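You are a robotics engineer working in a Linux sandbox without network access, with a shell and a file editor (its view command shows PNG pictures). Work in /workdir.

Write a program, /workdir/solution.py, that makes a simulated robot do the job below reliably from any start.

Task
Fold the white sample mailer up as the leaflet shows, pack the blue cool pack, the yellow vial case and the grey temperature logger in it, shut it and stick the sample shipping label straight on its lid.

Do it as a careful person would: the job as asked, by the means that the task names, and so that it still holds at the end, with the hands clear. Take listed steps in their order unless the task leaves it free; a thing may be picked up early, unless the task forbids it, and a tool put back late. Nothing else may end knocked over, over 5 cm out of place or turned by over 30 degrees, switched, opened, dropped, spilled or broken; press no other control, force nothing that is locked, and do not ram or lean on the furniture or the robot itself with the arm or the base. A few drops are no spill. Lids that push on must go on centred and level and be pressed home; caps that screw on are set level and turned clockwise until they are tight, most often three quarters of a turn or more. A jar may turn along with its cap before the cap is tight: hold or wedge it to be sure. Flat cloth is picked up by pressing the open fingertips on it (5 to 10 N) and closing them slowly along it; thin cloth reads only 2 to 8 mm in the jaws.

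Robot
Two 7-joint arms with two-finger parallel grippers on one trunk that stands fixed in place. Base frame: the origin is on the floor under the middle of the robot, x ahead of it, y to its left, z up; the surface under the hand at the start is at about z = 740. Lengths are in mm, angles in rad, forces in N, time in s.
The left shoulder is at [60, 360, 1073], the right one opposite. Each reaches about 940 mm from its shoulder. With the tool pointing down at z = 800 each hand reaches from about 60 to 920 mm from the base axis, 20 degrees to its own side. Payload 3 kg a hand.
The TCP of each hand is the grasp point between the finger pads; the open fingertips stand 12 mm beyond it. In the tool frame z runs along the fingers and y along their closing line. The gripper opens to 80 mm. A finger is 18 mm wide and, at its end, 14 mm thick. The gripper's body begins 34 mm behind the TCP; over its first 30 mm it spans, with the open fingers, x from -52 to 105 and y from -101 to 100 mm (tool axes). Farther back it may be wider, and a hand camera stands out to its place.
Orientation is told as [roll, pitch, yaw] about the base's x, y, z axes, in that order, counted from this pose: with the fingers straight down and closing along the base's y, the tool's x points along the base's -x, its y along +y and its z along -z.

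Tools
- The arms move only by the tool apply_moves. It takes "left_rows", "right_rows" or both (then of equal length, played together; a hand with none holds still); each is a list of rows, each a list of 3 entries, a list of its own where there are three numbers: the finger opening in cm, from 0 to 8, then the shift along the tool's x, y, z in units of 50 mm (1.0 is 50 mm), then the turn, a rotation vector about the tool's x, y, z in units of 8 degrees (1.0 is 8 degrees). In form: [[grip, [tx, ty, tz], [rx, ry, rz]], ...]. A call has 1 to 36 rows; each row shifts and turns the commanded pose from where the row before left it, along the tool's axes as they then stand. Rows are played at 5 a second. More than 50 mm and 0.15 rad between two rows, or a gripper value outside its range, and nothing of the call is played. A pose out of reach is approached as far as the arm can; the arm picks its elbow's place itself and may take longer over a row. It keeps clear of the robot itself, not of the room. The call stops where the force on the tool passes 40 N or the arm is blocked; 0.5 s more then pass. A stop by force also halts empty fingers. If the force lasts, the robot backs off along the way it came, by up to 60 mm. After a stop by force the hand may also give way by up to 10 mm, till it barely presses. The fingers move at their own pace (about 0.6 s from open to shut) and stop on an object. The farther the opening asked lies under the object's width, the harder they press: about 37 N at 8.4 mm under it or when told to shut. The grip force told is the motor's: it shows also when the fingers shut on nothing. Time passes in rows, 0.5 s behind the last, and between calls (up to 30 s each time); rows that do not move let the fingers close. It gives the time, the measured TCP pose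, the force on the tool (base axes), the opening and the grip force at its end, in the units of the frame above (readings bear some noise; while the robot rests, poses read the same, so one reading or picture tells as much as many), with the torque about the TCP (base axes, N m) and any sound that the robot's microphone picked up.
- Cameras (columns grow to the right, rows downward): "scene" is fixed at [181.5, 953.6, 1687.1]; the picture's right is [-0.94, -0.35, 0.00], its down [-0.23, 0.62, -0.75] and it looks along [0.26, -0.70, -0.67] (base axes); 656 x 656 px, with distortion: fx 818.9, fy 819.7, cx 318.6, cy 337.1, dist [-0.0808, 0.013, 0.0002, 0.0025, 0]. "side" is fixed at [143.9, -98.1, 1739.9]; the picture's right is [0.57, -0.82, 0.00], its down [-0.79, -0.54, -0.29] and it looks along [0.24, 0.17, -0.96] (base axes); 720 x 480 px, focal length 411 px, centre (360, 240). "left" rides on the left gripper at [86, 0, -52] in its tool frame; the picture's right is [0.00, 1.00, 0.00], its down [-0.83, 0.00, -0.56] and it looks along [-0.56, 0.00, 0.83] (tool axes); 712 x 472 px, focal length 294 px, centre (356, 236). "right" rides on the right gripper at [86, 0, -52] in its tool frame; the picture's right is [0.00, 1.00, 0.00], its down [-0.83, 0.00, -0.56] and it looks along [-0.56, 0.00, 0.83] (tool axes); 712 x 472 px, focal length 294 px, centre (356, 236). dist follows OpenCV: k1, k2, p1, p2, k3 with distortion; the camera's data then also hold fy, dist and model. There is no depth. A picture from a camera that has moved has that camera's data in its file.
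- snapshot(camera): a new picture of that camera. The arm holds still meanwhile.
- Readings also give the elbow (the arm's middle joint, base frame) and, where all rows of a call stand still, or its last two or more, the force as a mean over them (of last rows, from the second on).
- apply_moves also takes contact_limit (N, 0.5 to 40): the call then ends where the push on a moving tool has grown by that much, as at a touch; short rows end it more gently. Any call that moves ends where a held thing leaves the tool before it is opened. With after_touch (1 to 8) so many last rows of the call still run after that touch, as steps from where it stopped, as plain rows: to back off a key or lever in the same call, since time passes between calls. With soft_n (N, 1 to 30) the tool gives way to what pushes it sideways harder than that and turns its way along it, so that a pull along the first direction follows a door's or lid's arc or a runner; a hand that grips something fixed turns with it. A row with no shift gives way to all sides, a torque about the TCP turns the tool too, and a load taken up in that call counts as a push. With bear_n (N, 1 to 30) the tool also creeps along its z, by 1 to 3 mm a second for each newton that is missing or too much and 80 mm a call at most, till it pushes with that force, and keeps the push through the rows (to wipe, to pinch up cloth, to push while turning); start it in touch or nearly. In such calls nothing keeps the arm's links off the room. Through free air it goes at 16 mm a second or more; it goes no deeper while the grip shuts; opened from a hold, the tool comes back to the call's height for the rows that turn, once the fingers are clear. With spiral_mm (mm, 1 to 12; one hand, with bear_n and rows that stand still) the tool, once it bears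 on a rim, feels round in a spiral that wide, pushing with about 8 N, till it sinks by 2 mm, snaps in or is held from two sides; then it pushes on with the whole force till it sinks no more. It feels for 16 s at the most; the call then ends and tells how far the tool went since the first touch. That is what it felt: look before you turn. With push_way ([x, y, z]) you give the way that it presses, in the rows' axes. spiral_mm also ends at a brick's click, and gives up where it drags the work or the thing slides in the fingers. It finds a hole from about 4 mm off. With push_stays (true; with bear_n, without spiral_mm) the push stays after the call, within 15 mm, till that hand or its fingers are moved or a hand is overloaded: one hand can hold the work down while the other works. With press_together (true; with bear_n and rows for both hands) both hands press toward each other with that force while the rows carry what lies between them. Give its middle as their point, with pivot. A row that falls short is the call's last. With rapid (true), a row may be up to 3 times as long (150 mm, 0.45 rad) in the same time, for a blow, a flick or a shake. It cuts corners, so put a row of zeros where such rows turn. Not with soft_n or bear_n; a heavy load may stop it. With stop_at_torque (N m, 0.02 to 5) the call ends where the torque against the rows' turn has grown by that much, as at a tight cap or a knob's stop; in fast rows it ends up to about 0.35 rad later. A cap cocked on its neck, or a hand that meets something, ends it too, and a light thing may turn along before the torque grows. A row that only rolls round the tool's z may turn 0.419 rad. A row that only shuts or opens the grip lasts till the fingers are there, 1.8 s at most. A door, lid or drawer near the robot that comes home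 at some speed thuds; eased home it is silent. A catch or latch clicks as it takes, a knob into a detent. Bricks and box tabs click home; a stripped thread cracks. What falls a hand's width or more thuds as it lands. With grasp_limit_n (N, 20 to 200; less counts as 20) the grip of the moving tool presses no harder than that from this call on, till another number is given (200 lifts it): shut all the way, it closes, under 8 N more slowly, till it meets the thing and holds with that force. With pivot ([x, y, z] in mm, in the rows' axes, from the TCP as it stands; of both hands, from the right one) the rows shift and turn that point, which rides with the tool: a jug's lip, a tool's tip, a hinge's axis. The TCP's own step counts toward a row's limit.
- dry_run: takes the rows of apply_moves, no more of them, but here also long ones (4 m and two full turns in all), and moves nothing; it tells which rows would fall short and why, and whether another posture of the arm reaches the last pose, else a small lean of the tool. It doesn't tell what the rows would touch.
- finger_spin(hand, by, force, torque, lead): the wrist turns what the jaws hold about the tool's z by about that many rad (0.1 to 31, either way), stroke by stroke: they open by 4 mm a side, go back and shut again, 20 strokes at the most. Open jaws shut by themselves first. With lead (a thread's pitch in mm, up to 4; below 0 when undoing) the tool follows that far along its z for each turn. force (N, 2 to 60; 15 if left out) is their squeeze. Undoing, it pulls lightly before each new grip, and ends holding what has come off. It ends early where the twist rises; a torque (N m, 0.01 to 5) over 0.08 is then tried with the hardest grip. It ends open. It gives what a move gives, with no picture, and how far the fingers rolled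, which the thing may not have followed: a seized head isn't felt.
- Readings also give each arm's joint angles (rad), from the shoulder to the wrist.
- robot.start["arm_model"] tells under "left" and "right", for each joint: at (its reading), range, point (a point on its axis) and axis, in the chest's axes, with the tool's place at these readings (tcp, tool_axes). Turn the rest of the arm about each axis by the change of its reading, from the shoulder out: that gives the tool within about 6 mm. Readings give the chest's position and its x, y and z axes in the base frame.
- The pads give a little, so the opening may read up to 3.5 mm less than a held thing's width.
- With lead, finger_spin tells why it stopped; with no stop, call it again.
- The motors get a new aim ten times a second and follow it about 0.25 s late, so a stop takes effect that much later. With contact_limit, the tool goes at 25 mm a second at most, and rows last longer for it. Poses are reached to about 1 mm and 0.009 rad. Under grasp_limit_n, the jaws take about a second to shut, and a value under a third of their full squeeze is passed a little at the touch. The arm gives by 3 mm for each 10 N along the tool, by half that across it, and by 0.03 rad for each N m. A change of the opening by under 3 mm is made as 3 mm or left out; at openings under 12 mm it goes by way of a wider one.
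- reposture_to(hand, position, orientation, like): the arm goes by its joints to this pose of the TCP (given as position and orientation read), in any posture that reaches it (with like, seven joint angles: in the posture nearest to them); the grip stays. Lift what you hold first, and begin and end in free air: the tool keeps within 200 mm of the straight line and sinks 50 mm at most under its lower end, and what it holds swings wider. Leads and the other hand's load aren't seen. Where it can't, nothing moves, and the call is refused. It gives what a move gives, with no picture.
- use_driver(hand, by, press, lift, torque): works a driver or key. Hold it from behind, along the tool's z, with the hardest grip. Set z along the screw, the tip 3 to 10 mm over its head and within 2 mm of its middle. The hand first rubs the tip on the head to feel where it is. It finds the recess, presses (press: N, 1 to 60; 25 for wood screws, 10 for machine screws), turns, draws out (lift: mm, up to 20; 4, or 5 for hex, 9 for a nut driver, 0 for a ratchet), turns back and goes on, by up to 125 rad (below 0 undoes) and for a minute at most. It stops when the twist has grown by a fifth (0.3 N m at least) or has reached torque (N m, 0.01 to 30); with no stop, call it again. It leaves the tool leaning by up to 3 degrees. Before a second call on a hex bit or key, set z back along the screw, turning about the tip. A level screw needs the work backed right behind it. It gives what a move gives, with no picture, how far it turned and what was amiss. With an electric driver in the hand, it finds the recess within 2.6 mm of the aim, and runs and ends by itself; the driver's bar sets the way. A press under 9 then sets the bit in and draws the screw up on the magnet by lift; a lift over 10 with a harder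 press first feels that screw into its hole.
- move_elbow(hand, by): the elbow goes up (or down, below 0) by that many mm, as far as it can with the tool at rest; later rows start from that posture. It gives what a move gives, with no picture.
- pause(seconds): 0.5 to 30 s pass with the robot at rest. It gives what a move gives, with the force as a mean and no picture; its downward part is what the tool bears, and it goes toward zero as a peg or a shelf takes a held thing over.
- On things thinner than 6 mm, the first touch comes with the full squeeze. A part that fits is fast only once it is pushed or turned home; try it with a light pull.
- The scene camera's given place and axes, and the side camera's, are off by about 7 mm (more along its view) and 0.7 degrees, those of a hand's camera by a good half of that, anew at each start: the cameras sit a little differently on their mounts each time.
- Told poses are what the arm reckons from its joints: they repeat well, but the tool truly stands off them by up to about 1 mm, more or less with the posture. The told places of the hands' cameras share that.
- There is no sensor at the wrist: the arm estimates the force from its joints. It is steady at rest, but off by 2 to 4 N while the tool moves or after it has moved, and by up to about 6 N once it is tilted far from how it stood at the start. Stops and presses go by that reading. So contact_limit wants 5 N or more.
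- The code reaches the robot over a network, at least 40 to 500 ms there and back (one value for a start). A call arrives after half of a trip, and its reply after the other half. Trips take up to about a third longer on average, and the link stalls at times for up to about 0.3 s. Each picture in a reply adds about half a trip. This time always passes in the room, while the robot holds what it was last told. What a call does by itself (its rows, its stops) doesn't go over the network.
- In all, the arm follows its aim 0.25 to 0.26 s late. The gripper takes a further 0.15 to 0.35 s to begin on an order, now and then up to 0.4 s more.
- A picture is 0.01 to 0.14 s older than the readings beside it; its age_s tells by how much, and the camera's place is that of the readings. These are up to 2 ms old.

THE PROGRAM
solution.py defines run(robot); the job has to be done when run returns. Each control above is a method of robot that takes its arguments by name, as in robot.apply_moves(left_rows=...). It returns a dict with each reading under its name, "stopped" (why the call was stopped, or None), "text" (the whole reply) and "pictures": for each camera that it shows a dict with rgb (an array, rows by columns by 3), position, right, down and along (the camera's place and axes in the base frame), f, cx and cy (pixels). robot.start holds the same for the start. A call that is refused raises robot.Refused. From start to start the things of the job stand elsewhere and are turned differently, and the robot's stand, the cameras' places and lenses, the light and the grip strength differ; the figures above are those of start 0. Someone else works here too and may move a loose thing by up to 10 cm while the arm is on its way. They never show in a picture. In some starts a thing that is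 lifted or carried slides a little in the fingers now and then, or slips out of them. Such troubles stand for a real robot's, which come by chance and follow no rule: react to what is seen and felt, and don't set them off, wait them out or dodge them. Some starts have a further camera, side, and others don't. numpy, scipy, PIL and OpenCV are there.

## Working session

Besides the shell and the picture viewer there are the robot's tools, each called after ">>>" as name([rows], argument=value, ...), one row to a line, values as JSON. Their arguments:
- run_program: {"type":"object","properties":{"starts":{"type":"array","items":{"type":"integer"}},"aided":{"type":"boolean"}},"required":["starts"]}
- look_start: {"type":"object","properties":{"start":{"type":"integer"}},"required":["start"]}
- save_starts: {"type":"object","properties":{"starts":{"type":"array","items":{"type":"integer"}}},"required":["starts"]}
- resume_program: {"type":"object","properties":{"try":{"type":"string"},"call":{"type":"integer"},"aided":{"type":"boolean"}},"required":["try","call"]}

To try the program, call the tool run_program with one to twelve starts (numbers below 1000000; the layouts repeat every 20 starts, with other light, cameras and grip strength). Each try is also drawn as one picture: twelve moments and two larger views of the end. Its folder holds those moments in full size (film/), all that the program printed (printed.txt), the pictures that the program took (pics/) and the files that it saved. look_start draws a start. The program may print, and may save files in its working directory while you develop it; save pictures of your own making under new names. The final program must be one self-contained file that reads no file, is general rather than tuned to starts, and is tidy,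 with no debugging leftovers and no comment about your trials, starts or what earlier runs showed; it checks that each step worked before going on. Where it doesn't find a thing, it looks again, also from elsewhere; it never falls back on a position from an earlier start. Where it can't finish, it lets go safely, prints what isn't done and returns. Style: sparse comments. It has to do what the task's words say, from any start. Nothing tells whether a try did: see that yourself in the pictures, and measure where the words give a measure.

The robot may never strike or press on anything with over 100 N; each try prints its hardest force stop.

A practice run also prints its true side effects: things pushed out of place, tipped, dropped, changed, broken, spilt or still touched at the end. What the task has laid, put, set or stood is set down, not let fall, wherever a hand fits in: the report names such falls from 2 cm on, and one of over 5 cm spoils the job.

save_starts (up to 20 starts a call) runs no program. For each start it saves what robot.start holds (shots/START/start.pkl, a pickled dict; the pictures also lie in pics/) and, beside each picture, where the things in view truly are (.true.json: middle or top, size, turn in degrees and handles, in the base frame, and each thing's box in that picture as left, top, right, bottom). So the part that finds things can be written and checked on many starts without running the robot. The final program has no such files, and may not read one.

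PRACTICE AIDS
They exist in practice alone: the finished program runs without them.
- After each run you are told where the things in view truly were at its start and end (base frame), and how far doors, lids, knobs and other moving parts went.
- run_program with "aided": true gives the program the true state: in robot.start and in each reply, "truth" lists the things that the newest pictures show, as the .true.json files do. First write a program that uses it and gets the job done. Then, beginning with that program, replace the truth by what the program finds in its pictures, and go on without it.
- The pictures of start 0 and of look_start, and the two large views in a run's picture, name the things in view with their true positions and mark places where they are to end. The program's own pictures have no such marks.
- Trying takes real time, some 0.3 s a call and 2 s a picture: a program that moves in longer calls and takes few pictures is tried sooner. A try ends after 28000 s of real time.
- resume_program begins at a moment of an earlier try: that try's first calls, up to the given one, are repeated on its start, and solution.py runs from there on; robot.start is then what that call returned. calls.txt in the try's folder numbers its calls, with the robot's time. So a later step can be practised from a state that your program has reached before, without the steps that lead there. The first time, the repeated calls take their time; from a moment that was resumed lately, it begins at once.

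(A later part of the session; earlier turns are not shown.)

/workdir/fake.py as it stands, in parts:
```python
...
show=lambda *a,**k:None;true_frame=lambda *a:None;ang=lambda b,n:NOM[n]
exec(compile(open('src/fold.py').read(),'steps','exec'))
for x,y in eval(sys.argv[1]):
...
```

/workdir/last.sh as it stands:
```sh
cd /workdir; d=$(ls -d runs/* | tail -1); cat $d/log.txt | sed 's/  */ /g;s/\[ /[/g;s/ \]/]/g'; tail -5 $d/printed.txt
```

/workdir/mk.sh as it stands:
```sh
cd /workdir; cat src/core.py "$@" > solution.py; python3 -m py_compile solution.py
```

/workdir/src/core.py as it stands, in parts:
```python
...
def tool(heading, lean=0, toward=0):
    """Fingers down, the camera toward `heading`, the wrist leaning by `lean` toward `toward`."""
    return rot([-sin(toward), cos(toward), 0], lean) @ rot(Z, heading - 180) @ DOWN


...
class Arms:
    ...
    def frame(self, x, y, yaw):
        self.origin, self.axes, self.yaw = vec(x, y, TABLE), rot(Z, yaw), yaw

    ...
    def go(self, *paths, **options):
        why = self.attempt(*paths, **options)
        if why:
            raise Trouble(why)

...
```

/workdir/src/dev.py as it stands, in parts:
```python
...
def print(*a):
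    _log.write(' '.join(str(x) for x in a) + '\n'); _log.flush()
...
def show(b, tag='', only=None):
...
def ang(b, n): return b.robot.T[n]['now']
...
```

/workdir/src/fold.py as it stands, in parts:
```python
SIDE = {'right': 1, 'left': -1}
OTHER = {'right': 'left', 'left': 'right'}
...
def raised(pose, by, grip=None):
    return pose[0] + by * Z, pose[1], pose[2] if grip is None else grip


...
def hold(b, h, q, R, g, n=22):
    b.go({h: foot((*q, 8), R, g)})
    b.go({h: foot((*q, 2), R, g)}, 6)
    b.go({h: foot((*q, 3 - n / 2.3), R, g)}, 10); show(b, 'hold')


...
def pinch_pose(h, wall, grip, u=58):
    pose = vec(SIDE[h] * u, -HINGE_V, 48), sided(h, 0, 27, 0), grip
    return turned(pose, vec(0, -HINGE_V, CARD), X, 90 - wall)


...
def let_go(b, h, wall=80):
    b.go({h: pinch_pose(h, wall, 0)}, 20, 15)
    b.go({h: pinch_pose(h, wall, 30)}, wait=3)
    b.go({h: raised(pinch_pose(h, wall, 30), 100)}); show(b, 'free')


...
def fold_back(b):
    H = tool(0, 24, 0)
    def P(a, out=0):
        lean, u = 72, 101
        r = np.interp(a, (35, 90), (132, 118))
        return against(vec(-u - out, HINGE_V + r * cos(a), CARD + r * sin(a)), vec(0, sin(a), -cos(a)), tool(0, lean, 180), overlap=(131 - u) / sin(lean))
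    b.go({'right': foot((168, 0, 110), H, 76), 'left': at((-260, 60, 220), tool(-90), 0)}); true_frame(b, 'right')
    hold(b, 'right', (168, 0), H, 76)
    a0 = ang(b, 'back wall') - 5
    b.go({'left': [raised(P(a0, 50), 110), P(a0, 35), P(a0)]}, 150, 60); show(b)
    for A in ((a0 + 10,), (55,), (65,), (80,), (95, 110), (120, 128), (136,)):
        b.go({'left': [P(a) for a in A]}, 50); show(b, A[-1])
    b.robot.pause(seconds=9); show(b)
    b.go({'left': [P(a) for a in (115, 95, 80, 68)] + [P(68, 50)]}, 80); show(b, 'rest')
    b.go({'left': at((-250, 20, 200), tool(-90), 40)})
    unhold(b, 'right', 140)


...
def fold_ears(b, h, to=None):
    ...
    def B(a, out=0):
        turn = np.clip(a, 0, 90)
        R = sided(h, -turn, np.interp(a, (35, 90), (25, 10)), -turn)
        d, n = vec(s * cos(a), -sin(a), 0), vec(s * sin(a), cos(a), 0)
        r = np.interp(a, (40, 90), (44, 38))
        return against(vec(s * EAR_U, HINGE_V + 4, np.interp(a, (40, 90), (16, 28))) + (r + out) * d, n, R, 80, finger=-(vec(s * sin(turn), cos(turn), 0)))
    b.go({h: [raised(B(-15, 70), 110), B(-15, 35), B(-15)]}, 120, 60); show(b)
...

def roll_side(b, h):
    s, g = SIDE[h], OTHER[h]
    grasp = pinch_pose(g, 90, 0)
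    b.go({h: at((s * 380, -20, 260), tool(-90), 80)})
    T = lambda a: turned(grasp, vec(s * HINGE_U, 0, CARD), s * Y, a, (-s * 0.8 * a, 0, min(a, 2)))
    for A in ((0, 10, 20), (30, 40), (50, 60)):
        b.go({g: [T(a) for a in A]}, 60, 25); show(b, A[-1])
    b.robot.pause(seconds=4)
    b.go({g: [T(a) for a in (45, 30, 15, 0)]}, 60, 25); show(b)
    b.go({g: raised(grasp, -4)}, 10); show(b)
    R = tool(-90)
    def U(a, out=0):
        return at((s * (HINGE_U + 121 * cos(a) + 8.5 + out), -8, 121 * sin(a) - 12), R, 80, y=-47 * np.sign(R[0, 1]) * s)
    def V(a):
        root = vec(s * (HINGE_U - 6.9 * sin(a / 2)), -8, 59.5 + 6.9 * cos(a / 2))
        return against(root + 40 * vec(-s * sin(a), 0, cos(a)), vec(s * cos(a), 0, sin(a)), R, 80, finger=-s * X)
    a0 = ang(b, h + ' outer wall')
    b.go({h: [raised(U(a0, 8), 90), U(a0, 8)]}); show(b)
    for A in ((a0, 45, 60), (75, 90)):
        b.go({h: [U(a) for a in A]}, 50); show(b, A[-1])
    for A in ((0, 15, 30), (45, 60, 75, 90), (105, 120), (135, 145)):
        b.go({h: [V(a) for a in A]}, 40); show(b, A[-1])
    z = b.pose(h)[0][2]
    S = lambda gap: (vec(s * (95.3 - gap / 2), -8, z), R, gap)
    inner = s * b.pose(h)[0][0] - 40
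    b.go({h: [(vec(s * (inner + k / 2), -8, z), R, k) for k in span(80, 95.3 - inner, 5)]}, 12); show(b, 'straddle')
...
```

```bash
cd /workdir; ./last.sh
```

```text
[2 t=271 20] l[-49.3 -55.4 98.9] e[-0.3 1.1 -0.] F[1 1 1] g3 | box [-10. 2. 37.] y0.0 t19 bw=70 fw=90 lbe=83 lfe=86 llw=1 rfe=84
[3 t=273 40] l[-24.6 -55.6 136.4] e[0.1 0.9 0.] F[0 1 1] g3 | box [-9. 2. 65.] y0.0 t39 bw=70 fw=90 lbe=83 lfe=86 llw=1 rfe=84
[4 t=275 60] l[10.6 -55.8 157.4] e[0.7 0.7 -0.4] F[3 1 1] g3 | box [1. 1. 85.] y0.0 t59 bw=70 fw=89 lbe=83 lfe=86 llw=1 rfe=87
[6 t=282] l[-57.5 -56. 48.1] e[0.5 0.5 0.1] F[0 0 0] g3 | box [1. 1. 3.] y0.0 t1 bw=69 fw=90 lbe=83 lfe=86 llw=1 rfe=83
[7 t=283] l[-57.5 -55.6 47.6] e[0.5 0.9 3.6] F[1 -2 11] g3 | box [1. 1. 2.] y0.0 t0 bw=69 fw=90 lbe=83 lfe=86 llw=1 rfe=83
 ! 8 stopped in row 9 (right hand): the force on the tool passed its limit at 42 N 
[8 t=286 TROUBLE stopped in row 9 (right hand): the force] r[277.8 -8.3 12.3] e[0. 0. 0.] F[2 1 0] g80 | box [1. 2. 2.] y0.0 t0 bw=69 fw=90 lbe=83 lfe=86 rfe=83
[10 t=286 end] r[277.8 -8.3 12.3] e[0. 0. 0.] F[2 1 0] g80 | box [1. 2. 2.] y0.0 t0 bw=69 fw=90 lbe=83 lfe=86 rfe=83 row=21
[0.3 0.4 0.4 2.4 1.3 0.2 -2.2] [0.2 0.5 -0. 2.5 0. 0.2 0.2]
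```

View /workdir/runs/032_start11/film.png

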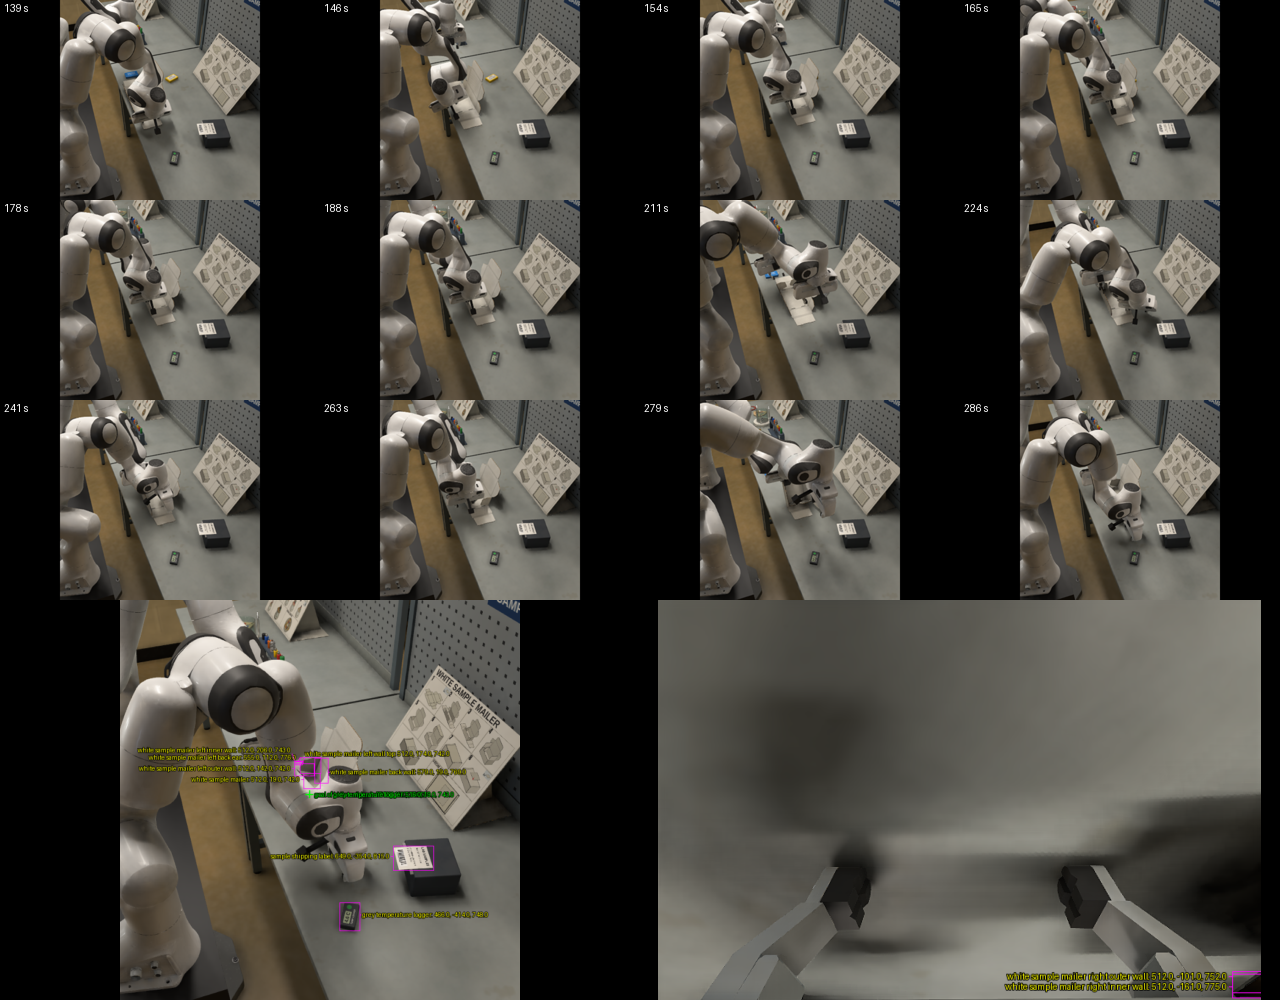

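```bash
cd /workdir; tail -8 runs/032_start11/calls.txt; python3 - <<'E'
s=open('src/fold.py').read()
s=s.replace("""def roll_side(b, h):
    s, g = SIDE[h], OTHER[h]
""","""def crease_side(b, h):
    s, g = SIDE[h], OTHER[h]
""").replace("""    b.go({g: raised(grasp, -4)}, 10); show(b)
    R = tool(-90)
""","""    b.go({g: raised(grasp, -4)}, 10); show(b)


def roll_side(b, h, a0=21):
    s, g = SIDE[h], OTHER[h]
    R = tool(-90)
""").replace("""    a0 = ang(b, h + ' outer wall')
""","")
open('src/fold.py','w').write(s)
s=open('src/dev.py').read()
print(s.count('fresh'))
E
cat > r.py <<'E'
def main(b):
    b.frame(510,20,-90)
    b.aim['left']=(b.origin+b.axes@raised(pinch_pose('left',90,0),-4)[0], b.axes@pinch_pose('left',90,0)[1]); b.grip['left']=0
    roll_side(b,'right')
E
./mk.sh src/dev.py src/fold.py r.py
```

```text
110 272.8 s apply_moves
111 274.6 s apply_moves
112 279.2 s pause
113 282.3 s apply_moves
114 283.3 s apply_moves
115 285.9 s apply_moves
116 286.0 s snapshot
117 286.1 s snapshot
3
```

>>> resume_program(try="032_start11", call=114, aided=true)

```text
start 11: the program ran to its end; ended at 313 s after 16 calls; force stops 0; side effects: wm box front is still touched; picture: runs/033_start11/film.png
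truly, at the start (base frame, mm): white sample mailer middle [461.0, -40.0, 741.0], turned -95.0 degrees; blue cool pack middle [453.0, 276.0, 748.0], turned -2.0 degrees; white sample mailer inside top [465.0, -40.0, 743.0], turned -95.0 degrees; yellow vial case middle [680.0, 150.0, 749.0], turned -160.0 degrees; grey temperature logger middle [466.0, -414.0, 748.0], turned 57.0 degrees; sample shipping label middle [649.0, -354.0, 815.0], turned -106.0 degrees; white sample mailer left back ear middle [553.0, 68.0, 741.0], turned to 0.0 degrees (shut 90.0, open 0.0); white sample mailer left lid wing middle [639.0, 50.0, 741.0], turned to 0.0 degrees (shut 90.0, open 0.0); white sample mailer left inner wall middle [475.0, 146.0, 741.0], turned to 0.0 degrees (shut 90.0, open 0.0); white sample mailer left wall top middle [473.0, 115.0, 741.0], turned to 0.0 degrees (shut 90.0, open 0.0); white sample mailer left outer wall middle [470.0, 82.0, 741.0], turned to -0.0 degrees (shut 90.0, open 0.0); label feeder middle [690.0, -366.0, 777.0], turned -106.0 degrees; white sample mailer right inner wall middle [446.0, -226.0, 741.0], turned to 0.0 degrees (shut 90.0, open 0.0); white sample mailer right wall top middle [448.0, -194.0, 741.0], turned to 0.0 degrees (shut 90.0, open 0.0); white sample mailer right back ear middle [535.0, -161.0, 741.0], turned to 0.0 degrees (shut 90.0, open 0.0); white sample mailer lid middle [630.0, -53.0, 741.0], turned to -0.0 degrees (shut 90.0, open 0.0)
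truly, at the end (base frame, mm): white sample mailer middle [512.0, 18.0, 742.0], turned -90.0 degrees; white sample mailer inside top [516.0, 18.0, 743.0], turned -90.0 degrees; yellow vial case middle [658.0, 123.0, 749.0], turned -159.0 degrees; grey temperature logger middle [466.0, -414.0, 748.0], turned 57.0 degrees; sample shipping label middle [649.0, -354.0, 815.0], turned -106.0 degrees; white sample mailer right inner wall middle [512.0, -90.0, 809.0], turned to 65.4 degrees (shut 90.0, open 0.0); white sample mailer left front ear middle [480.0, 110.0, 769.0], turned to 85.9 degrees (shut 90.0, open 0.0); white sample mailer front wall middle [455.0, 18.0, 770.0], turned to 89.5 degrees (shut 90.0, open 0.0); white sample mailer right wall top middle [512.0, -113.0, 790.0], turned to 28.9 degrees (shut 90.0, open 0.0); white sample mailer right front ear middle [480.0, -73.0, 769.0], turned to 86.2 degrees (shut 90.0, open 0.0); white sample mailer right outer wall middle [512.0, -94.0, 764.0], turned to 50.4 degrees (shut 90.0, open 0.0); white sample mailer right back ear middle [554.0, -74.0, 776.0], turned to 85.3 degrees (shut 90.0, open 0.0); white sample mailer left outer wall middle [512.0, 141.0, 742.0], turned to 0.7 degrees (shut 90.0, open 0.0); white sample mailer right lid wing middle [604.0, -85.0, 850.0], turned to 1.4 degrees (shut 90.0, open 0.0); white sample mailer left back ear middle [554.0, 111.0, 776.0], turned to 82.9 degrees (shut 90.0, open 0.0); white sample mailer back wall middle [578.0, 18.0, 769.0], turned to 71.3 degrees (shut 90.0, open 0.0)
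truly, parts that move: white sample mailer left back ear turns from 90 (shut) to 0 (open) degrees: 0 at the start, 0 to 83 on the way, 82.9 at the end; white sample mailer left lid wing turns from 90 (shut) to 0 (open) degrees: 0 at the start, 0 to 1.4 on the way, 1.4 at the end; white sample mailer left inner wall turns from 90 (shut) to 0 (open) degrees: 0 at the start, 0 to 0 on the way, -0 at the end; white sample mailer left wall top turns from 90 (shut) to 0 (open) degrees: 0 at the start, 0 to 0 on the way, 0 at the end; white sample mailer left outer wall turns from 90 (shut) to 0 (open) degrees: -0 at the start, -0 to 0.9 on the way, 0.7 at the end; white sample mailer right inner wall turns from 90 (shut) to 0 (open) degrees: 0 at the start, 0 to 111.4 on the way, 65.4 at the end; white sample mailer right wall top turns from 90 (shut) to 0 (open) degrees: 0 at the start, -0.4 to 58.6 on the way, 28.9 at the end; white sample mailer right back ear turns from 90 (shut) to 0 (open) degrees: 0 at the start, 0 to 100.6 on the way, 85.3 at the end
```

```bash
cd /workdir; ./last.sh
```

```text
[1 t=286] l[-57.3 -55.8 47.4] e[0.7 0.7 3.4] F[1 -2 12] g3 r[269.1 -7.7 44.4] e[-0.7 0.3 0.7] F[3 0 1] g80 | box [1. 1. 2.] y0.0 t0 bw=69 fw=90 lbe=83 lfe=86 rfe=83 riw=1 row=28 rwt=1
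[2 t=288 60] l[-57.3 -55.6 47.4] e[0.7 0.9 3.4] F[1 -1 11] g3 r[209.1 -8.4 105.2] e[-0.2 -0.4 0.1] F[4 1 1] g80 | box [1. 2. 2.] y0.0 t0 bw=69 fw=90 lbe=83 lfe=86 rbe=85 rfe=87 riw=5 row=55 rwt=6
[3 t=290 90] l[-57.4 -55.6 47.4] e[0.6 0.9 3.4] F[0 -2 11] g3 r[148.6 -7.7 120.8] e[-0.2 0.3 -0.5] F[5 1 0] g80 | box [1. 2. 2.] y0.0 t0 fw=90 lbe=83 lfe=86 rbe=87 rfe=89 riw=6 rlw=1 row=85 rwt=7
[4 t=292 30] l[-57.5 -55.4 47.4] e[0.5 1.1 3.4] F[0 -1 11] g3 r[124.5 -7.9 116.7] e[-0.6 0.1 -0.2] F[4 0 0] g80 | box [1. 2. 2.] y0.0 t0 fw=90 lbe=83 lfe=86 rbe=92 rfe=90 riw=13 rlw=1 row=90 rwt=17
[5 t=294 90] l[-57.6 -55.4 47.4] e[0.4 1.1 3.4] F[0 -1 10] g3 r[95.4 -7.9 78.8] e[-0. 0.1 0.6] F[4 1 3] g80 | box [0. 2. 1.] y0.0 t0 fw=90 lbe=83 lfe=86 rbe=101 rfe=90 riw=28 rlw=1 row=90 rwt=59
[6 t=296 120] l[-57.6 -55.4 47.3] e[0.4 1.1 3.3] F[0 -1 11] g3 r[96.5 -7.7 61.3] e[-0.7 0.3 1.7] F[2 2 5] g80 | box [0. 2. 1.] y0.0 t0 fw=90 lbe=83 lfe=86 rbe=95 rfe=90 riw=76 rlw=1 row=90 rwt=41
[7 t=297 145] l[-57.6 -55.5 47.3] e[0.4 1. 3.3] F[-1 -1 10] g3 r[100.6 -7. 53.9] e[-4.3 1. 8.6] F[-2 -1 18] g80 | box [0. 2. 1.] y0.0 t0 fw=90 lbe=83 lfe=86 rbe=93 rfe=90 riw=95 rlw=1 row=90 rwt=34
[8 t=302 straddle] l[-55.3 -55.1 47.3] e[2.7 1.4 3.3] F[6 1 8] g3 r[80.5 -6.9 51.4] e[0.4 1.1 6.1] F[6 0 15] g35 | box [3. 2. 1.] y0.0 t0 bw=70 fw=90 lbe=83 lfe=86 rbe=92 rfe=90 riw=106 row=90 rwt=26
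[9 t=303 26] l[-55.4 -55.1 47.2] e[2.6 1.4 3.2] F[6 1 8] g3 r[81.7 -7. 51.3] e[-0.6 1. 6.] F[4 -1 14] g33 | box [3. 2. 1.] y0.0 t0 bw=70 fw=90 lbe=83 lfe=86 rbe=90 rfe=90 riw=110 row=90 rwt=24
[10 t=305 20] l[-55.4 -55.1 47.2] e[2.6 1.4 3.2] F[7 0 8] g3 r[82.2 -7. 51.3] e[-3.1 1. 6.] F[-2 2 12] g33 | box [3. 2. 1.] y0.0 t0 bw=70 fw=90 lbe=83 lfe=86 rbe=89 rfe=90 riw=110 row=89 rwt=24
[11 t=307 15] l[-55.4 -55.1 47.2] e[2.6 1.4 3.2] F[7 1 8] g3 r[82.8 -6.8 51.3] e[-5. 1.2 6.] F[-6 1 12] g31 | box [3. 2. 1.] y0.0 t0 bw=71 fw=90 lbe=83 lfe=86 rbe=89 rfe=90 riw=111 row=89 rwt=24
[12 t=308 10] l[-55.3 -55.1 47.2] e[2.7 1.4 3.2] F[7 1 8] g3 r[83.5 -7. 51.4] e[-6.8 1. 6.1] F[-10 0 11] g31 | box [3. 2. 1.] y0.0 t0 bw=71 fw=90 lbe=83 lfe=86 rbe=89 rfe=90 riw=111 row=89 rwt=25
[13 t=311 open] l[-55.7 -55.3 47.2] e[2.3 1.2 3.2] F[5 1 8] g3 r[82.5 -7.1 52.7] e[-7.8 0.9 7.4] F[1 2 2] g31 | box [3. 2. 1.] y0.0 t0 bw=71 fw=90 lbe=83 lfe=86 rbe=89 rfe=90 riw=107 row=89 rwt=28
 ! 14 stopped in row 2 (right hand): the held thing left the tool; the commanded pose is now the measured one
[14 t=312 TROUBLE stopped in row 2 (right hand): the held] r[90.8 -8.3 93.8] e[0. 0. 0.] F[4 1 1] g30 | box [2. 2. 2.] y0.0 t0 fw=90 lbe=83 lfe=86 rbe=85 rfe=86 riw=65 rlw=1 row=50 rwt=29
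[16 t=312 end] r[90.8 -8.3 93.8] e[0. 0. 0.] F[4 1 1] g30 | box [2. 2. 2.] y0.0 t0 bw=71 fw=90 lbe=83 lfe=86 rbe=85 rfe=86 riw=65 rlw=1 row=50 rwt=29
[0.3 0.4 0.4 2.4 1.3 0.2 -2.3] [0.5 0.3 0.1 2.3 -0.1 0.5 0.6]
```

```bash
cd /workdir; cat runs/030_start11/log.txt | sed 's/  */ /g;s/\[ /[/g;s/ \]/]/g' | tail -22; cat runs/030_start11/calls.txt | tail -26 | tr '\n' ';'; cat runs/031_start11/log.txt | sed 's/  */ /g;s/\[ /[/g;s/ \]/]/g' | head -16
```

```text
[8 t=66 hold] r[70. 102.9 17.2] e[0. 0.3 6.4] F[8 -5 17] g0 | box [0. 2. 2.] y0.0 t0 fw=74
[9 t=69 40] l[-60.3 -21.3 119.1] e[-2.3 -1. -0.5] F[-5 -3 0] g3 r[69.7 103.9 18.8] e[-0.3 1.3 8.] F[7 -3 19] g0 | box [-2. 14. 42.] y-1.0 t34 bw=26 fw=69 l=8
[10 t=71 70] l[-59.8 41.5 146.3] e[-1.8 -1.7 -0.3] F[-5 -2 2] g3 r[69.6 104. 17.7] e[-0.4 1.4 6.9] F[7 -3 17] g0 | box [-2. 38. 56.] y-1.0 t66 bw=63 fw=58 l=3
[11 t=72 78] l[-59.7 61.9 148.9] e[-1.7 -0.2 0.6] F[-2 -2 1] g3 r[69.6 104. 17.6] e[-0.4 1.4 6.8] F[7 -2 17] g0 | box [-2. 46. 59.] y-1.0 t75 bw=73 fw=54 l=2
[12 t=73 86] l[-59. 80.6 148.3] e[-1. -0.5 0.8] F[-3 -1 2] g3 r[69.6 104. 17.5] e[-0.4 1.4 6.7] F[7 -3 18] g0 | box [-2. 54. 59.] y-1.0 t83 bw=82 fw=52 l=1
[14 t=86] l[-58.1 -8. 127.9] e[-0.1 0.9 0.5] F[-3 2 -2] g3 r[69.7 103.8 17.4] e[-0.3 1.2 6.6] F[7 -2 16] g0 | box [0. 19. 43.] y0.0 t45 bw=45 fw=60 row=1
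[15 t=89] r[259.3 81.9 159.8] e[-0.7 -0.7 -1.] F[2 0 0] g0 | box [0. 19. 43.] y0.0 t45 bw=45 fw=61
[16 t=92] l[-57.9 -68.9 46.6] e[0.1 0.3 0.4] F[1 1 1] g3 | box [1. 1. 2.] y0.0 t0 bw=39 fw=74
[19 t=96 free] l[-57.7 -68.8 146.8] e[0.3 0.4 0.6] F[1 0 -1] g30 | box [1. 1. 1.] y0.0 t0 bw=39 fw=74
[24 t=104 hold] r[172.6 -0.9 17.3] e[-0.4 -0.9 9.] F[3 -8 32] g76 | box [0. 0. 2.] y0.0 t0 bw=39 fw=74
[25 t=110] l[-112.4 179.5 60.5] e[0.3 0.2 0.9] F[1 1 0] g0 r[172.6 -0.8 17.3] e[-0.4 -0.8 9.] F[2 -8 33] g76 | box [0. 0. 2.] y0.0 t0 bw=39
[26 t=111 44.4] l[-111.8 165.9 78.8] e[0.9 -0.3 0.2] F[1 2 -2] g0 r[172.6 -0.8 17.3] e[-0.4 -0.8 9.] F[3 -8 31] g76 | box [0. 0. 3.] y0.0 t1 bw=47 llw=2
[27 t=112 55] l[-112.4 148.8 96.3] e[0.3 0.3 0.5] F[0 1 -2] g0 r[172.6 -0.8 17.3] e[-0.4 -0.8 9.] F[2 -7 31] g76 | box [0. 0. 4.] y0.0 t2 bw=55 llw=4 l=1 row=1
[28 t=114 65] l[-112.2 128.8 109.2] e[0.5 -0.1 0.5] F[1 2 -2] g0 r[172.6 -0.8 17.3] e[-0.4 -0.8 9.] F[3 -8 32] g76 | box [0. 0. 5.] y0.0 t2 bw=64 llw=6 l=2 row=2
[29 t=115 80] l[-111.8 95.2 121.6] e[0.9 -0.4 0.8] F[1 3 -1] g0 r[172.6 -0.8 17.3] e[-0.4 -0.8 9.] F[3 -8 32] g76 | box [0. 0. 7.] y0.0 t3 llw=8 l=4 row=2
[30 t=117 110] l[-111.9 33. 123.2] e[0.8 0.3 1.] F[1 2 -1] g0 r[172.6 -0.8 17.3] e[-0.4 -0.8 9.] F[3 -8 32] g76 | box [0. 0. 10.] y0.0 t4 llw=8 riw=1 row=2 rwt=1
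[31 t=119 128] l[-112.5 -2.6 110.] e[0.2 -0.5 0.8] F[1 2 0] g0 r[172.6 -0.8 17.3] e[-0.4 -0.8 9.] F[2 -8 32] g76 | box [0. 0. 2.] y0.0 t0 llw=4 rbe=-1
[32 t=120 136] l[-112.2 -16.9 100.3] e[0.5 -0.6 0.5] F[0 2 0] g0 r[172.6 -0.8 17.3] e[-0.4 -0.8 9.] F[3 -8 32] g76 | box [0. 0. 2.] y0.0 t0 llw=4 rbe=-1
[33 t=129] l[-112.2 -16.9 100.3] e[0.5 -0.6 0.5] F[0 2 0] g0 r[172.6 -0.8 17.3] e[-0.4 -0.8 9.] F[3 -8 32] g76 | box [0. 0. 2.] y0.0 t0 llw=4 rbe=-1
[34 t=133 rest] l[-162.2 122.4 112.5] e[0.5 -0.2 0.6] F[2 0 -2] g0 r[172.6 -0.7 17.3] e[-0.4 -0.7 9.] F[3 -8 32] g76 | box [0. 0. 2.] y0.0 t0 llw=2 l=1 rbe=-1
[39 t=140 end] r[172.9 -0.7 147.6] e[-0.1 -0.7 -0.7] F[5 1 -1] g76 | box [0. 0. 2.] y0.0 t0 fw=74 llw=2 l=1 rbe=-1
[0.3 -0.2 -0.1 2.7 -0. 0.7 0.2] [0.3 -0. 0.2 2.7 0.9 0.5 -1.9]
39 85.7 s apply_moves;40 89.1 s apply_moves;41 92.2 s apply_moves;42 93.0 s apply_moves;43 94.7 s apply_moves;44 96.0 s apply_moves;45 99.8 s apply_moves;46 99.9 s snapshot;47 101.1 s apply_moves;48 102.7 s apply_moves;49 104.3 s apply_moves;50 110.1 s apply_moves;51 111.2 s apply_moves;52 112.4 s apply_moves;53 113.6 s apply_moves;54 115.0 s apply_moves;55 117.0 s apply_moves;56 118.6 s apply_moves;57 119.5 s apply_moves;58 129.1 s pause;59 132.7 s apply_moves;60 137.5 s apply_moves;61 138.9 s apply_moves;62 140.2 s apply_moves;63 140.3 s snapshot;64 140.5 s snapshot;[5 t=149 pinch] r[57.6 -68.7 46.5] e[-0.4 0.8 0.3] F[3 0 -1] g3 | box [0. 1. 2.] y0.0 t0 bw=74 fw=73 l=1 rbe=-1
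[7 t=152 carried] r[57. -68.6 48.1] e[-1. 0.9 -0.1] F[2 -1 0] g3 | box [0. 1. 2.] y0.0 t1 bw=74 fw=73 l=1 rbe=-1
[8 t=154 upright] r[57.1 -55.2 48.2] e[-0.9 1.3 4.2] F[4 -2 10] g3 | box [0. 2. 1.] y0.0 t0 bw=73 fw=90 l=1 rbe=-1
[9 t=158] l[-135.5 128.8 27.8] e[0. -0.1 0.7] F[0 2 2] g80 r[57.1 -55.1 48.2] e[-0.9 1.4 4.2] F[3 -2 11] g3 | box [0. 2. 1.] y0.0 t0 bw=73 fw=90 lbe=7 llw=1 rbe=-1
[10 t=160 30] l[-160.9 83.2 27.2] e[-0. -0.8 0.1] F[0 0 0] g80 r[57.2 -55.1 48.2] e[-0.8 1.4 4.2] F[4 -2 11] g3 | box [0. 2. 1.] y0.0 t0 bw=90 fw=90 lbe=36 llw=1
[11 t=162 60] l[-161.3 48.6 32.4] e[-0. -0.3 -0.1] F[-2 0 0] g80 r[57.2 -55.1 48.1] e[-0.8 1.4 4.1] F[4 -2 11] g3 | box [0. 2. 1.] y0.0 t0 fw=90 lbe=70 llw=1
[12 t=164 90] l[-146.1 19.3 39.7] e[-0.1 -1.1 -0.4] F[-2 1 1] g80 r[57.2 -55. 48.1] e[-0.8 1.5 4.1] F[4 -1 10] g3 | box [0. 2. 1.] y0.0 t0 fw=90 lbe=98 llw=1
[13 t=166 120] l[-128.6 18.8 40.1] e[0.3 -0.7 -0.] F[1 1 1] g80 r[57.2 -55. 48.1] e[-0.8 1.5 4.1] F[4 -2 10] g3 | box [0. 2. 1.] y0.0 t0 fw=90 lbe=117 llw=1
[14 t=168 150] l[-111. 27.3 39.4] e[-0.1 -1.1 -0.7] F[-1 -1 -1] g80 r[57.2 -55. 48.1] e[-0.8 1.5 4.1] F[3 -1 10] g3 | box [0. 2. 1.] y0.0 t0 bw=70 fw=90 lbe=141 llw=1
[15 t=178] l[-111. 27.3 39.4] e[-0.1 -1.1 -0.7] F[-1 -1 -1] g80 r[57.2 -55. 48.1] e[-0.8 1.5 4.1] F[3 -1 10] g3 | box [0. 2. 1.] y0.0 t0 bw=70 fw=90 lbe=141 llw=1
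[16 t=180 rest] l[-157.7 -1. 97.4] e[-0.1 -0.3 -0.2] F[1 0 0] g80 r[57.2 -54.9 48.1] e[-0.8 1.6 4.1] F[4 -1 11] g3 | box [0. 2. 1.] y0.0 t0 fw=90 lbe=83 llw=1
[17 t=184] l[-126.9 -123.1 40.3] e[-0.2 0.1 0.4] F[1 -1 2] g80 r[57.2 -54.9 48.] e[-0.8 1.6 4.] F[4 -1 10] g3 | box [0. 2. 1.] y0.0 t0 bw=69 fw=90 rbe=-1
[18 t=186 30] l[-131.5 -96. 40.4] e[0.2 -0.7 0.5] F[0 -2 1] g80 r[57.4 -54.5 48.1] e[-0.6 2. 4.1] F[3 0 10] g3 | box [1. 3. 1.] y-1.0 t0 bw=69 fw=90 lfe=24 rbe=-1
[19 t=188 90] l[-104.6 -66.6 39.1] e[-0.7 -0.1 -0.8] F[-1 0 0] g80 r[57.4 -54.4 48.1] e[-0.6 2.1 4.1] F[3 -1 10] g3 | box [1. 3. 2.] y-1.0 t0 bw=69 fw=90 lbe=83 lfe=87
[20 t=190 145] l[-70.9 -72. 40.] e[-0.5 0.3 0.1] F[0 2 0] g80 r[57.5 -54.6 48.1] e[-0.5 1.9 4.1] F[4 -1 9] g3 | box [1. 3. 1.] y0.0 t0 bw=69 fw=90 lbe=83 lfe=147 rbe=-1
[21 t=200] l[-70.9 -72. 40.] e[-0.5 0.3 0.1] F[0 2 0] g80 r[57.5 -54.6 48.1] e[-0.5 1.9 4.1] F[4 -1 9] g3 | box [0. 2. 2.] y0.0 t0 bw=69 fw=90 lbe=83 lfe=146 rbe=-1
```

```bash
cd /workdir; python3 - <<'E'
s=open('src/fold.py').read()
s=s.replace("hold(b, 'right', (168, 0), H, 76)","hold(b, 'right', (168, 0), H, 76, 17)")
s=s.replace("(95, 110), (120, 128), (136,)):","(95, 110), (120, 135), (146,), (155,)):")
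s=s.replace("for a in (115, 95, 80, 68)] + [P(68, 50)]}, 80); show(b, 'rest')","for a in (135, 115, 95, 78)] + [P(78, 50)]}, 80); show(b, 'rest')")
s=s.replace("np.interp(a, (40, 90), (16, 28))","np.interp(a, (40, 90), (16, 24))")
open('src/fold.py','w').write(s)
E
cat > r.py <<'E'
def main(b):
    fold_back(b)
    b.robot.snapshot(camera='left');show(b)
    w=fold_ears(b,'left',(510,20,-90));let_go(b,'right',w);w=fold_ears(b,'right')
    crease_side(b,'right');roll_side(b,'right')
E
./mk.sh src/dev.py src/fold.py r.py;  python3 fake.py "[(435,20)]" "fold_back(b)"
```

```text
-- 435 20
```

>>> resume_program(try="030_start11", call=44, aided=true)

```text
start 11: the program ran to its end; ended at 315 s after 89 calls; force stops 0; side effects: wm box front is still touched; picture: runs/034_start11/film.png
truly, at the start (base frame, mm): white sample mailer middle [461.0, -40.0, 741.0], turned -95.0 degrees; blue cool pack middle [453.0, 276.0, 748.0], turned -2.0 degrees; white sample mailer inside top [465.0, -40.0, 743.0], turned -95.0 degrees; yellow vial case middle [680.0, 150.0, 749.0], turned -160.0 degrees; grey temperature logger middle [466.0, -414.0, 748.0], turned 57.0 degrees; sample shipping label middle [649.0, -354.0, 815.0], turned -106.0 degrees; white sample mailer left back ear middle [553.0, 68.0, 741.0], turned to 0.0 degrees (shut 90.0, open 0.0); white sample mailer left lid wing middle [639.0, 50.0, 741.0], turned to 0.0 degrees (shut 90.0, open 0.0); white sample mailer left inner wall middle [475.0, 146.0, 741.0], turned to 0.0 degrees (shut 90.0, open 0.0); white sample mailer left wall top middle [473.0, 115.0, 741.0], turned to 0.0 degrees (shut 90.0, open 0.0); white sample mailer left outer wall middle [470.0, 82.0, 741.0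], turned to -0.0 degrees (shut 90.0, open 0.0); label feeder middle [690.0, -366.0, 777.0], turned -106.0 degrees; white sample mailer right inner wall middle [446.0, -226.0, 741.0], turned to 0.0 degrees (shut 90.0, open 0.0); white sample mailer right wall top middle [448.0, -194.0, 741.0], turned to 0.0 degrees (shut 90.0, open 0.0); white sample mailer right back ear middle [535.0, -161.0, 741.0], turned to 0.0 degrees (shut 90.0, open 0.0); white sample mailer lid middle [630.0, -53.0, 741.0], turned to -0.0 degrees (shut 90.0, open 0.0)
truly, at the end (base frame, mm): white sample mailer middle [512.0, 18.0, 742.0], turned -90.0 degrees; blue cool pack middle [453.0, 276.0, 748.0], turned -2.0 degrees; yellow vial case middle [660.0, 121.0, 749.0], turned -160.0 degrees; grey temperature logger middle [466.0, -414.0, 748.0], turned 57.0 degrees; sample shipping label middle [649.0, -354.0, 815.0], turned -106.0 degrees; white sample mailer left front ear middle [481.0, 110.0, 769.0], turned to 85.3 degrees (shut 90.0, open 0.0); white sample mailer front wall middle [456.0, 18.0, 770.0], turned to 89.8 degrees (shut 90.0, open 0.0); white sample mailer left outer wall middle [513.0, 140.0, 742.0], turned to 0.6 degrees (shut 90.0, open 0.0); white sample mailer left back ear middle [550.0, 110.0, 773.0], turned to 84.3 degrees (shut 90.0, open 0.0); white sample mailer left wall top middle [513.0, 172.0, 742.0], turned to 0.0 degrees (shut 90.0, open 0.0); white sample mailer back wall middle [574.0, 17.0, 770.0], turned to 79.9 degrees (shut 90.0, open 0.0); white sample mailer left inner wall middle [513.0, 204.0, 743.0], turned to -0.0 degrees (shut 90.0, open 0.0); white sample mailer left lid wing middle [582.0, 121.0, 854.0], turned to 1.4 degrees (shut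 90.0, open 0.0); white sample mailer right front ear middle [480.0, -74.0, 769.0], turned to 86.5 degrees (shut 90.0, open 0.0); white sample mailer lid middle [582.0, 17.0, 853.0], turned to 6.6 degrees (shut 90.0, open 0.0); white sample mailer right wall top middle [512.0, -113.0, 790.0], turned to 32.3 degrees (shut 90.0, open 0.0)
truly, parts that move: white sample mailer left back ear turns from 90 (shut) to 0 (open) degrees: 0 at the start, -9.6 to 143.1 on the way, 84.3 at the end; white sample mailer left lid wing turns from 90 (shut) to 0 (open) degrees: 0 at the start, 0 to 11.5 on the way, 1.4 at the end; white sample mailer left inner wall turns from 90 (shut) to 0 (open) degrees: 0 at the start, 0 to 0 on the way, -0 at the end; white sample mailer left wall top turns from 90 (shut) to 0 (open) degrees: 0 at the start, 0 to 0 on the way, 0 at the end; white sample mailer left outer wall turns from 90 (shut) to 0 (open) degrees: -0 at the start, -0 to 0.6 on the way, 0.6 at the end; white sample mailer right inner wall turns from 90 (shut) to 0 (open) degrees: 0 at the start, 0 to 117.9 on the way, 109.2 at the end; white sample mailer right wall top turns from 90 (shut) to 0 (open) degrees: 0 at the start, -0.3 to 65 on the way, 32.3 at the end; white sample mailer right back ear turns from 90 (shut) to 0 (open) degrees: 0 at the start, -9.6 to 145.9 on the way, 89.3 at the end
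```

```bash
cd /workdir; ./last.sh | grep -v -E "^\[[0-9]+ t=[0-9]+ (30|60|90|120|55|65|80)\]" | cut -c1-220
```

```text
[5 t=104 hold] r[173. 0.1 17.5] e[-0. 0.1 7.] F[2 -6 22] g76 | box [0. 0. 2.] y0.0 t0 bw=39 fw=74
[6 t=110] l[-112.1 178.9 60.] e[0.6 -0.4 0.4] F[2 1 0] g0 r[173. 0.2 17.5] e[-0. 0.2 7.] F[2 -5 22] g76 | box [0. 0. 2.] y0.0 t0 bw=39
[7 t=111 44.4] l[-112. 165.6 79.2] e[0.7 -0.6 0.6] F[0 1 -2] g0 r[173. 0.2 17.5] e[-0. 0.2 7.] F[2 -5 22] g76 | box [0. 0. 2.] y0.0 t1 bw=47 llw=2
[11 t=117 110] l[-112.6 32.7 122.3] e[0.1 0. 0.1] F[1 2 -1] g0 r[172.9 0.2 17.5] e[-0.1 0.2 7.] F[2 -5 22] g76 | box [0. 0. 10.] y0.0 t4 llw=8 riw=1 row=2 rwt=1
[12 t=119 135] l[-112.1 -14.3 101.3] e[0.6 0.3 0.2] F[0 2 0] g0 r[172.9 0.2 17.5] e[-0.1 0.2 7.] F[2 -5 23] g76 | box [0. 0. 2.] y0.0 t0 llw=5 rbe=-1
[13 t=120 146] l[-112.6 -31.4 85.5] e[0.1 0.7 0.6] F[1 4 1] g0 r[172.8 0.2 17.5] e[-0.2 0.2 7.] F[2 -5 24] g76 | box [-1. -1. 2.] y1.0 t0 lbe=-2 llw=8 rbe=-2
[14 t=121 155] l[-112.5 -42.8 69.6] e[0.2 1.2 0.7] F[1 6 1] g0 r[172.6 0.2 17.5] e[-0.4 0.2 7.] F[2 -5 24] g76 | box [-1. -2. 2.] y1.0 t0 lbe=-6 llw=12 rbe=-6
[15 t=131] l[-112.5 -42.8 69.6] e[0.2 1.2 0.7] F[1 6 1] g0 r[172.6 0.2 17.5] e[-0.4 0.2 7.] F[2 -5 24] g76 | box [-1. -2. 2.] y1.0 t0 lbe=-10 llw=9 rbe=-10
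[16 t=134 rest] l[-162.3 100.3 120.] e[0.4 0. 0.2] F[1 0 -1] g0 r[172.7 0.3 17.5] e[-0.3 0.3 7.] F[2 -5 24] g76 | box [-1. -2. 2.] y1.0 t0 lbe=-1 llw=2 rbe=-1
[20 t=142] r[173. -0.1 150.2] e[-0. -0.1 -0.3] F[3 1 -1] g76 | box [-0. -1. 2.] y0.0 t0 bw=83 llw=2 l=8 rbe=-1
[25 t=151 pinch] r[58.3 -68.4 46.2] e[0.3 1.1 0.] F[3 0 0] g3 | box [0. 1. 2.] y0.0 t0 bw=82 fw=74 l=8 rbe=-1
[27 t=154 carried] r[58.2 -68.9 47.8] e[0.2 0.6 -0.4] F[2 -1 0] g3 | box [0. 1. 2.] y0.0 t1 bw=82 fw=73 l=8 rbe=-1
[28 t=156 upright] r[58.4 -55.4 47.9] e[0.4 1.1 3.9] F[3 -3 11] g3 | box [0. 1. 1.] y0.0 t0 bw=80 fw=90 l=8 rbe=-1
[29 t=160] l[-134.8 130.4 28.8] e[0.7 1.5 1.7] F[-1 1 1] g80 r[58.4 -55.4 47.9] e[0.4 1.1 3.9] F[4 -2 10] g3 | box [0. 1. 1.] y0.0 t0 bw=80 fw=90 lbe=-1 llw=2 rbe=-1
 ! 31 the left forearm leant on something, up to 17 N
 ! 32 the left forearm leant on something, up to 9 N
[34 t=170 150] l[-110.1 28.6 36.3] e[0.8 0.2 0.2] F[1 -1 1] g80 r[59.3 -54.2 47.8] e[1.3 2.3 3.8] F[6 0 8] g3 | box [2. 4. 1.] y-1.0 t0 bw=78 fw=89 lbe=143 llw=1
[35 t=179] l[-110.1 28.6 36.3] e[0.8 0.2 0.2] F[1 -1 1] g80 r[59.3 -54.2 47.8] e[1.3 2.3 3.8] F[6 0 8] g3 | box [2. 4. 1.] y-1.0 t0 bw=78 fw=89 lbe=143 llw=1
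[36 t=182 rest] l[-156.4 0. 94.8] e[1.2 0.7 0.4] F[1 0 0] g80 r[59.1 -54.3 47.7] e[1.1 2.2 3.7] F[6 -1 9] g3 | box [2. 3. 2.] y0.0 t0 fw=90 lbe=84 llw=1
[37 t=186] l[-126. -121.7 40.7] e[0.7 1.5 0.8] F[0 0 0] g80 r[58.9 -54.5 47.7] e[0.9 2. 3.7] F[6 -1 9] g3 | box [1. 3. 1.] y0.0 t0 bw=77 fw=90 rbe=-1
[40 t=192 145] l[-70. -71.3 40.1] e[0.4 1. 0.2] F[0 2 0] g80 r[58.9 -54.7 47.6] e[0.9 1.8 3.6] F[5 -1 7] g3 | box [1. 3. 1.] y0.0 t0 bw=77 fw=90 lbe=84 lfe=146 rbe=-1
[41 t=202] l[-70. -71.3 40.1] e[0.4 1. 0.2] F[0 2 0] g80 r[58.9 -54.7 47.6] e[0.9 1.8 3.6] F[5 -1 7] g3 | box [1. 2. 1.] y0.0 t0 bw=77 fw=90 lbe=84 lfe=145 rbe=-1
[42 t=204 rest] l[-119.7 -74.2 150.7] e[0.8 1. 0.8] F[2 0 -2] g80 r[58.6 -55. 47.4] e[0.6 1.5 3.4] F[6 -1 7] g3 | box [1. 2. 1.] y0.0 t0 bw=77 fw=90 lfe=85 llw=1 rbe=-1
[45 t=209 free] r[57.6 -69.2 145.5] e[-0.4 0.3 -0.7] F[2 3 -2] g30 | box [1. -0. 1.] y0.0 t0 fw=74 lbe=84 lfe=85 llw=1 l=7 tf=12
[50 t=218 pinch] l[-57.1 -68.2 47.1] e[0.9 1.4 1.] F[2 1 -2] g3 | box [-1. 2. 2.] y0.0 t0 bw=77 fw=73 lbe=84 lfe=85 llw=1 l=7
[51 t=220 upright] l[-57.3 -55.2 48.5] e[0.7 1.3 4.5] F[0 0 11] g3 | box [-1. 2. 2.] y0.0 t0 bw=77 fw=90 lbe=84 lfe=85 llw=1 l=7
[52 t=224] l[-57.3 -55.1 48.5] e[0.7 1.4 4.5] F[-1 0 11] g3 r[135.9 129.5 27.2] e[0.4 0.6 0.1] F[4 1 1] g80 | box [-1. 2. 2.] y0.0 t0 bw=77 fw=90 lbe=84 lfe=85 rbe=2
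[57 t=233 150] l[-57.3 -55. 48.4] e[0.7 1.5 4.4] F[0 0 10] g3 r[111.7 28.6 35.8] e[0.8 0.2 -0.3] F[5 0 0] g80 | box [-1. 2. 2.] y0.0 t0 fw=90 lbe=84 lfe=85 rbe=146
[58 t=243] l[-57.3 -55. 48.4] e[0.7 1.5 4.4] F[0 0 10] g3 r[111.7 28.6 35.8] e[0.8 0.2 -0.3] F[5 0 0] g80 | box [-1. 2. 1.] y0.0 t0 fw=90 lbe=84 lfe=85 rbe=145
[59 t=246 rest] l[-57.3 -54.9 48.3] e[0.7 1.6 4.3] F[-1 0 10] g3 r[158. -0.2 94.2] e[0.4 0.5 -0.2] F[1 4 -1] g80 | box [-1. 2. 2.] y0.0 t0 fw=90 lbe=84 lfe=85 rbe=86
[60 t=250] l[-57.3 -54.9 48.3] e[0.7 1.6 4.3] F[0 0 10] g3 r[127. -122.6 40.3] e[0.3 0.6 0.4] F[3 2 3] g80 | box [-1. 2. 1.] y0.0 t0 bw=77 fw=90 lbe=84 lfe=85
[63 t=255 145] l[-57.3 -54.8 48.2] e[0.7 1.7 4.2] F[0 -1 10] g3 r[70.2 -71.6 39.7] e[-0.2 0.7 -0.2] F[4 3 0] g80 | box [-1. 3. 2.] y0.0 t0 bw=77 fw=90 lbe=84 lfe=85 rbe=86 rfe=147
[64 t=265] l[-57.3 -54.8 48.2] e[0.7 1.7 4.2] F[0 -1 10] g3 r[70.2 -71.6 39.7] e[-0.2 0.7 -0.2] F[4 3 0] g80 | box [-1. 2. 2.] y0.0 t0 bw=77 fw=90 lbe=84 lfe=85 rbe=86 rfe=145
[65 t=268 rest] l[-57.4 -54.9 48.1] e[0.6 1.6 4.1] F[0 0 10] g3 r[121. -74.9 149.7] e[0.5 0.3 -0.2] F[1 0 -1] g80 | box [-1. 2. 2.] y0.0 t0 bw=77 fw=90 lbe=84 lfe=85 llw=1 l=7 rfe=86
[67 t=273 20] l[-48.2 -55. 100.2] e[0.8 1.5 1.3] F[1 -1 0] g3 | box [-10. 2. 37.] y0.0 t19 bw=77 fw=90 lbe=84 lfe=85 llw=1 l=7 rfe=85
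[68 t=275 40] l[-23.5 -55. 135.8] e[1.2 1.5 -0.6] F[0 1 1] g3 | box [-9. 2. 64.] y0.0 t39 bw=77 fw=90 lbe=84 lfe=85 llw=1 l=7 rfe=85
[71 t=284] l[-57.1 -55.2 48.5] e[0.9 1.3 0.5] F[1 -1 6] g3 | box [1. 2. 2.] y0.0 t0 bw=76 fw=90 lbe=84 lfe=85 llw=1 l=7 rfe=85
[72 t=286] l[-56.8 -55. 48.3] e[1.2 1.5 4.3] F[2 -2 14] g3 | box [0. 2. 2.] y0.0 t0 bw=76 fw=90 lbe=84 lfe=85 llw=1 l=7 rfe=85
[73 t=288] l[-56.8 -54.8 48.3] e[1.2 1.7 4.3] F[3 -3 15] g3 r[269.8 -7.1 43.9] e[0. 0.9 0.2] F[2 0 0] g80 | box [0. 2. 2.] y0.0 t0 bw=76 fw=90 lbe=84 lfe=85 rfe=85 riw=1 rwt=1
[79 t=299 145] l[-57.1 -54.6 48.1] e[0.9 1.9 4.1] F[1 -2 13] g3 r[102.5 -6.8 47.2] e[-2.4 1.2 1.9] F[1 -1 8] g80 | box [0. 3. 1.] y0.0 t0 fw=90 lbe=84 lfe=85 rbe=94 rfe=90 riw=85 row=90 rwt=56
[80 t=305 straddle] l[-56.7 -54.7 48.1] e[1.3 1.8 4.1] F[2 0 15] g3 r[81.1 -7.1 45.5] e[1. 0.9 0.2] F[4 0 0] g31 | box [1. 2. 2.] y0.0 t0 bw=78 fw=90 lbe=84 lfe=85 rbe=90 rfe=90 riw=95 row=89 rwt=50
[81 t=306 26] l[-56.7 -54.7 48.] e[1.3 1.8 4.] F[2 0 14] g3 r[82.5 -7.3 45.5] e[0.2 0.7 0.2] F[2 -1 3] g26 | box [1. 2. 1.] y0.0 t0 fw=90 lbe=84 lfe=85 rbe=92 rfe=90 riw=100 row=90 rwt=50
[82 t=308 20] l[-56.8 -54.7 48.] e[1.2 1.8 4.] F[2 0 14] g3 r[85.4 -7.1 45.6] e[0.1 0.9 0.3] F[3 0 1] g22 | box [1. 2. 2.] y0.0 t0 fw=90 lbe=84 lfe=85 rbe=89 rfe=90 riw=108 row=89 rwt=48
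[83 t=310 15] l[-56.7 -54.7 48.] e[1.3 1.8 4.] F[2 0 15] g3 r[87.1 -7.2 45.3] e[-0.7 0.8 0.] F[0 -2 3] g18 | box [1. 2. 1.] y0.0 t0 fw=90 lbe=84 lfe=85 rbe=89 rfe=90 riw=114 row=90 rwt=48
[84 t=311 10] l[-56.2 -54.7 48.] e[1.8 1.8 4.] F[3 0 14] g3 r[89.2 -7.9 45.4] e[-1.1 0.1 0.1] F[-5 1 1] g14 | box [2. 2. 2.] y0.0 t0 fw=90 lbe=84 lfe=85 rbe=90 rfe=90 riw=118 row=90 rwt=50
[85 t=313 open] l[-56.2 -54.7 48.] e[1.8 1.8 4.] F[3 1 14] g3 r[89.4 -8.1 45.8] e[-0.9 -0.1 0.5] F[1 0 2] g31 | box [2. 2. 1.] y0.0 t0 fw=90 lbe=84 lfe=85 rbe=89 rfe=90 riw=109 row=89 rwt=45
[87 t=315] l[-57.3 -56.7 48.] e[1.7 1.8 4.] F[2 0 13] g3 r[229.7 -9.7 175.3] e[0.4 0.3 0.] F[2 2 1] g30 | box [0. 0. 2.] y0.0 t0 bw=80 fw=90 lbe=84 lfe=85 llw=1 l=7 rfe=86
[89 t=315 end] l[-57.3 -56.7 48.] e[1.7 1.8 4.] F[2 0 13] g3 r[229.7 -9.7 175.3] e[0.4 0.3 0.] F[2 2 1] g30 | box [0. 0. 2.] y0.0 t0 bw=80 fw=90 lbe=84 lfe=85 llw=1 l=7 rfe=86 rwt=32
[0.2 0.4 0.4 2.4 1.3 0.2 -2.2] [0.3 0. -0. 2.5 0. 0.6 0.3]
```

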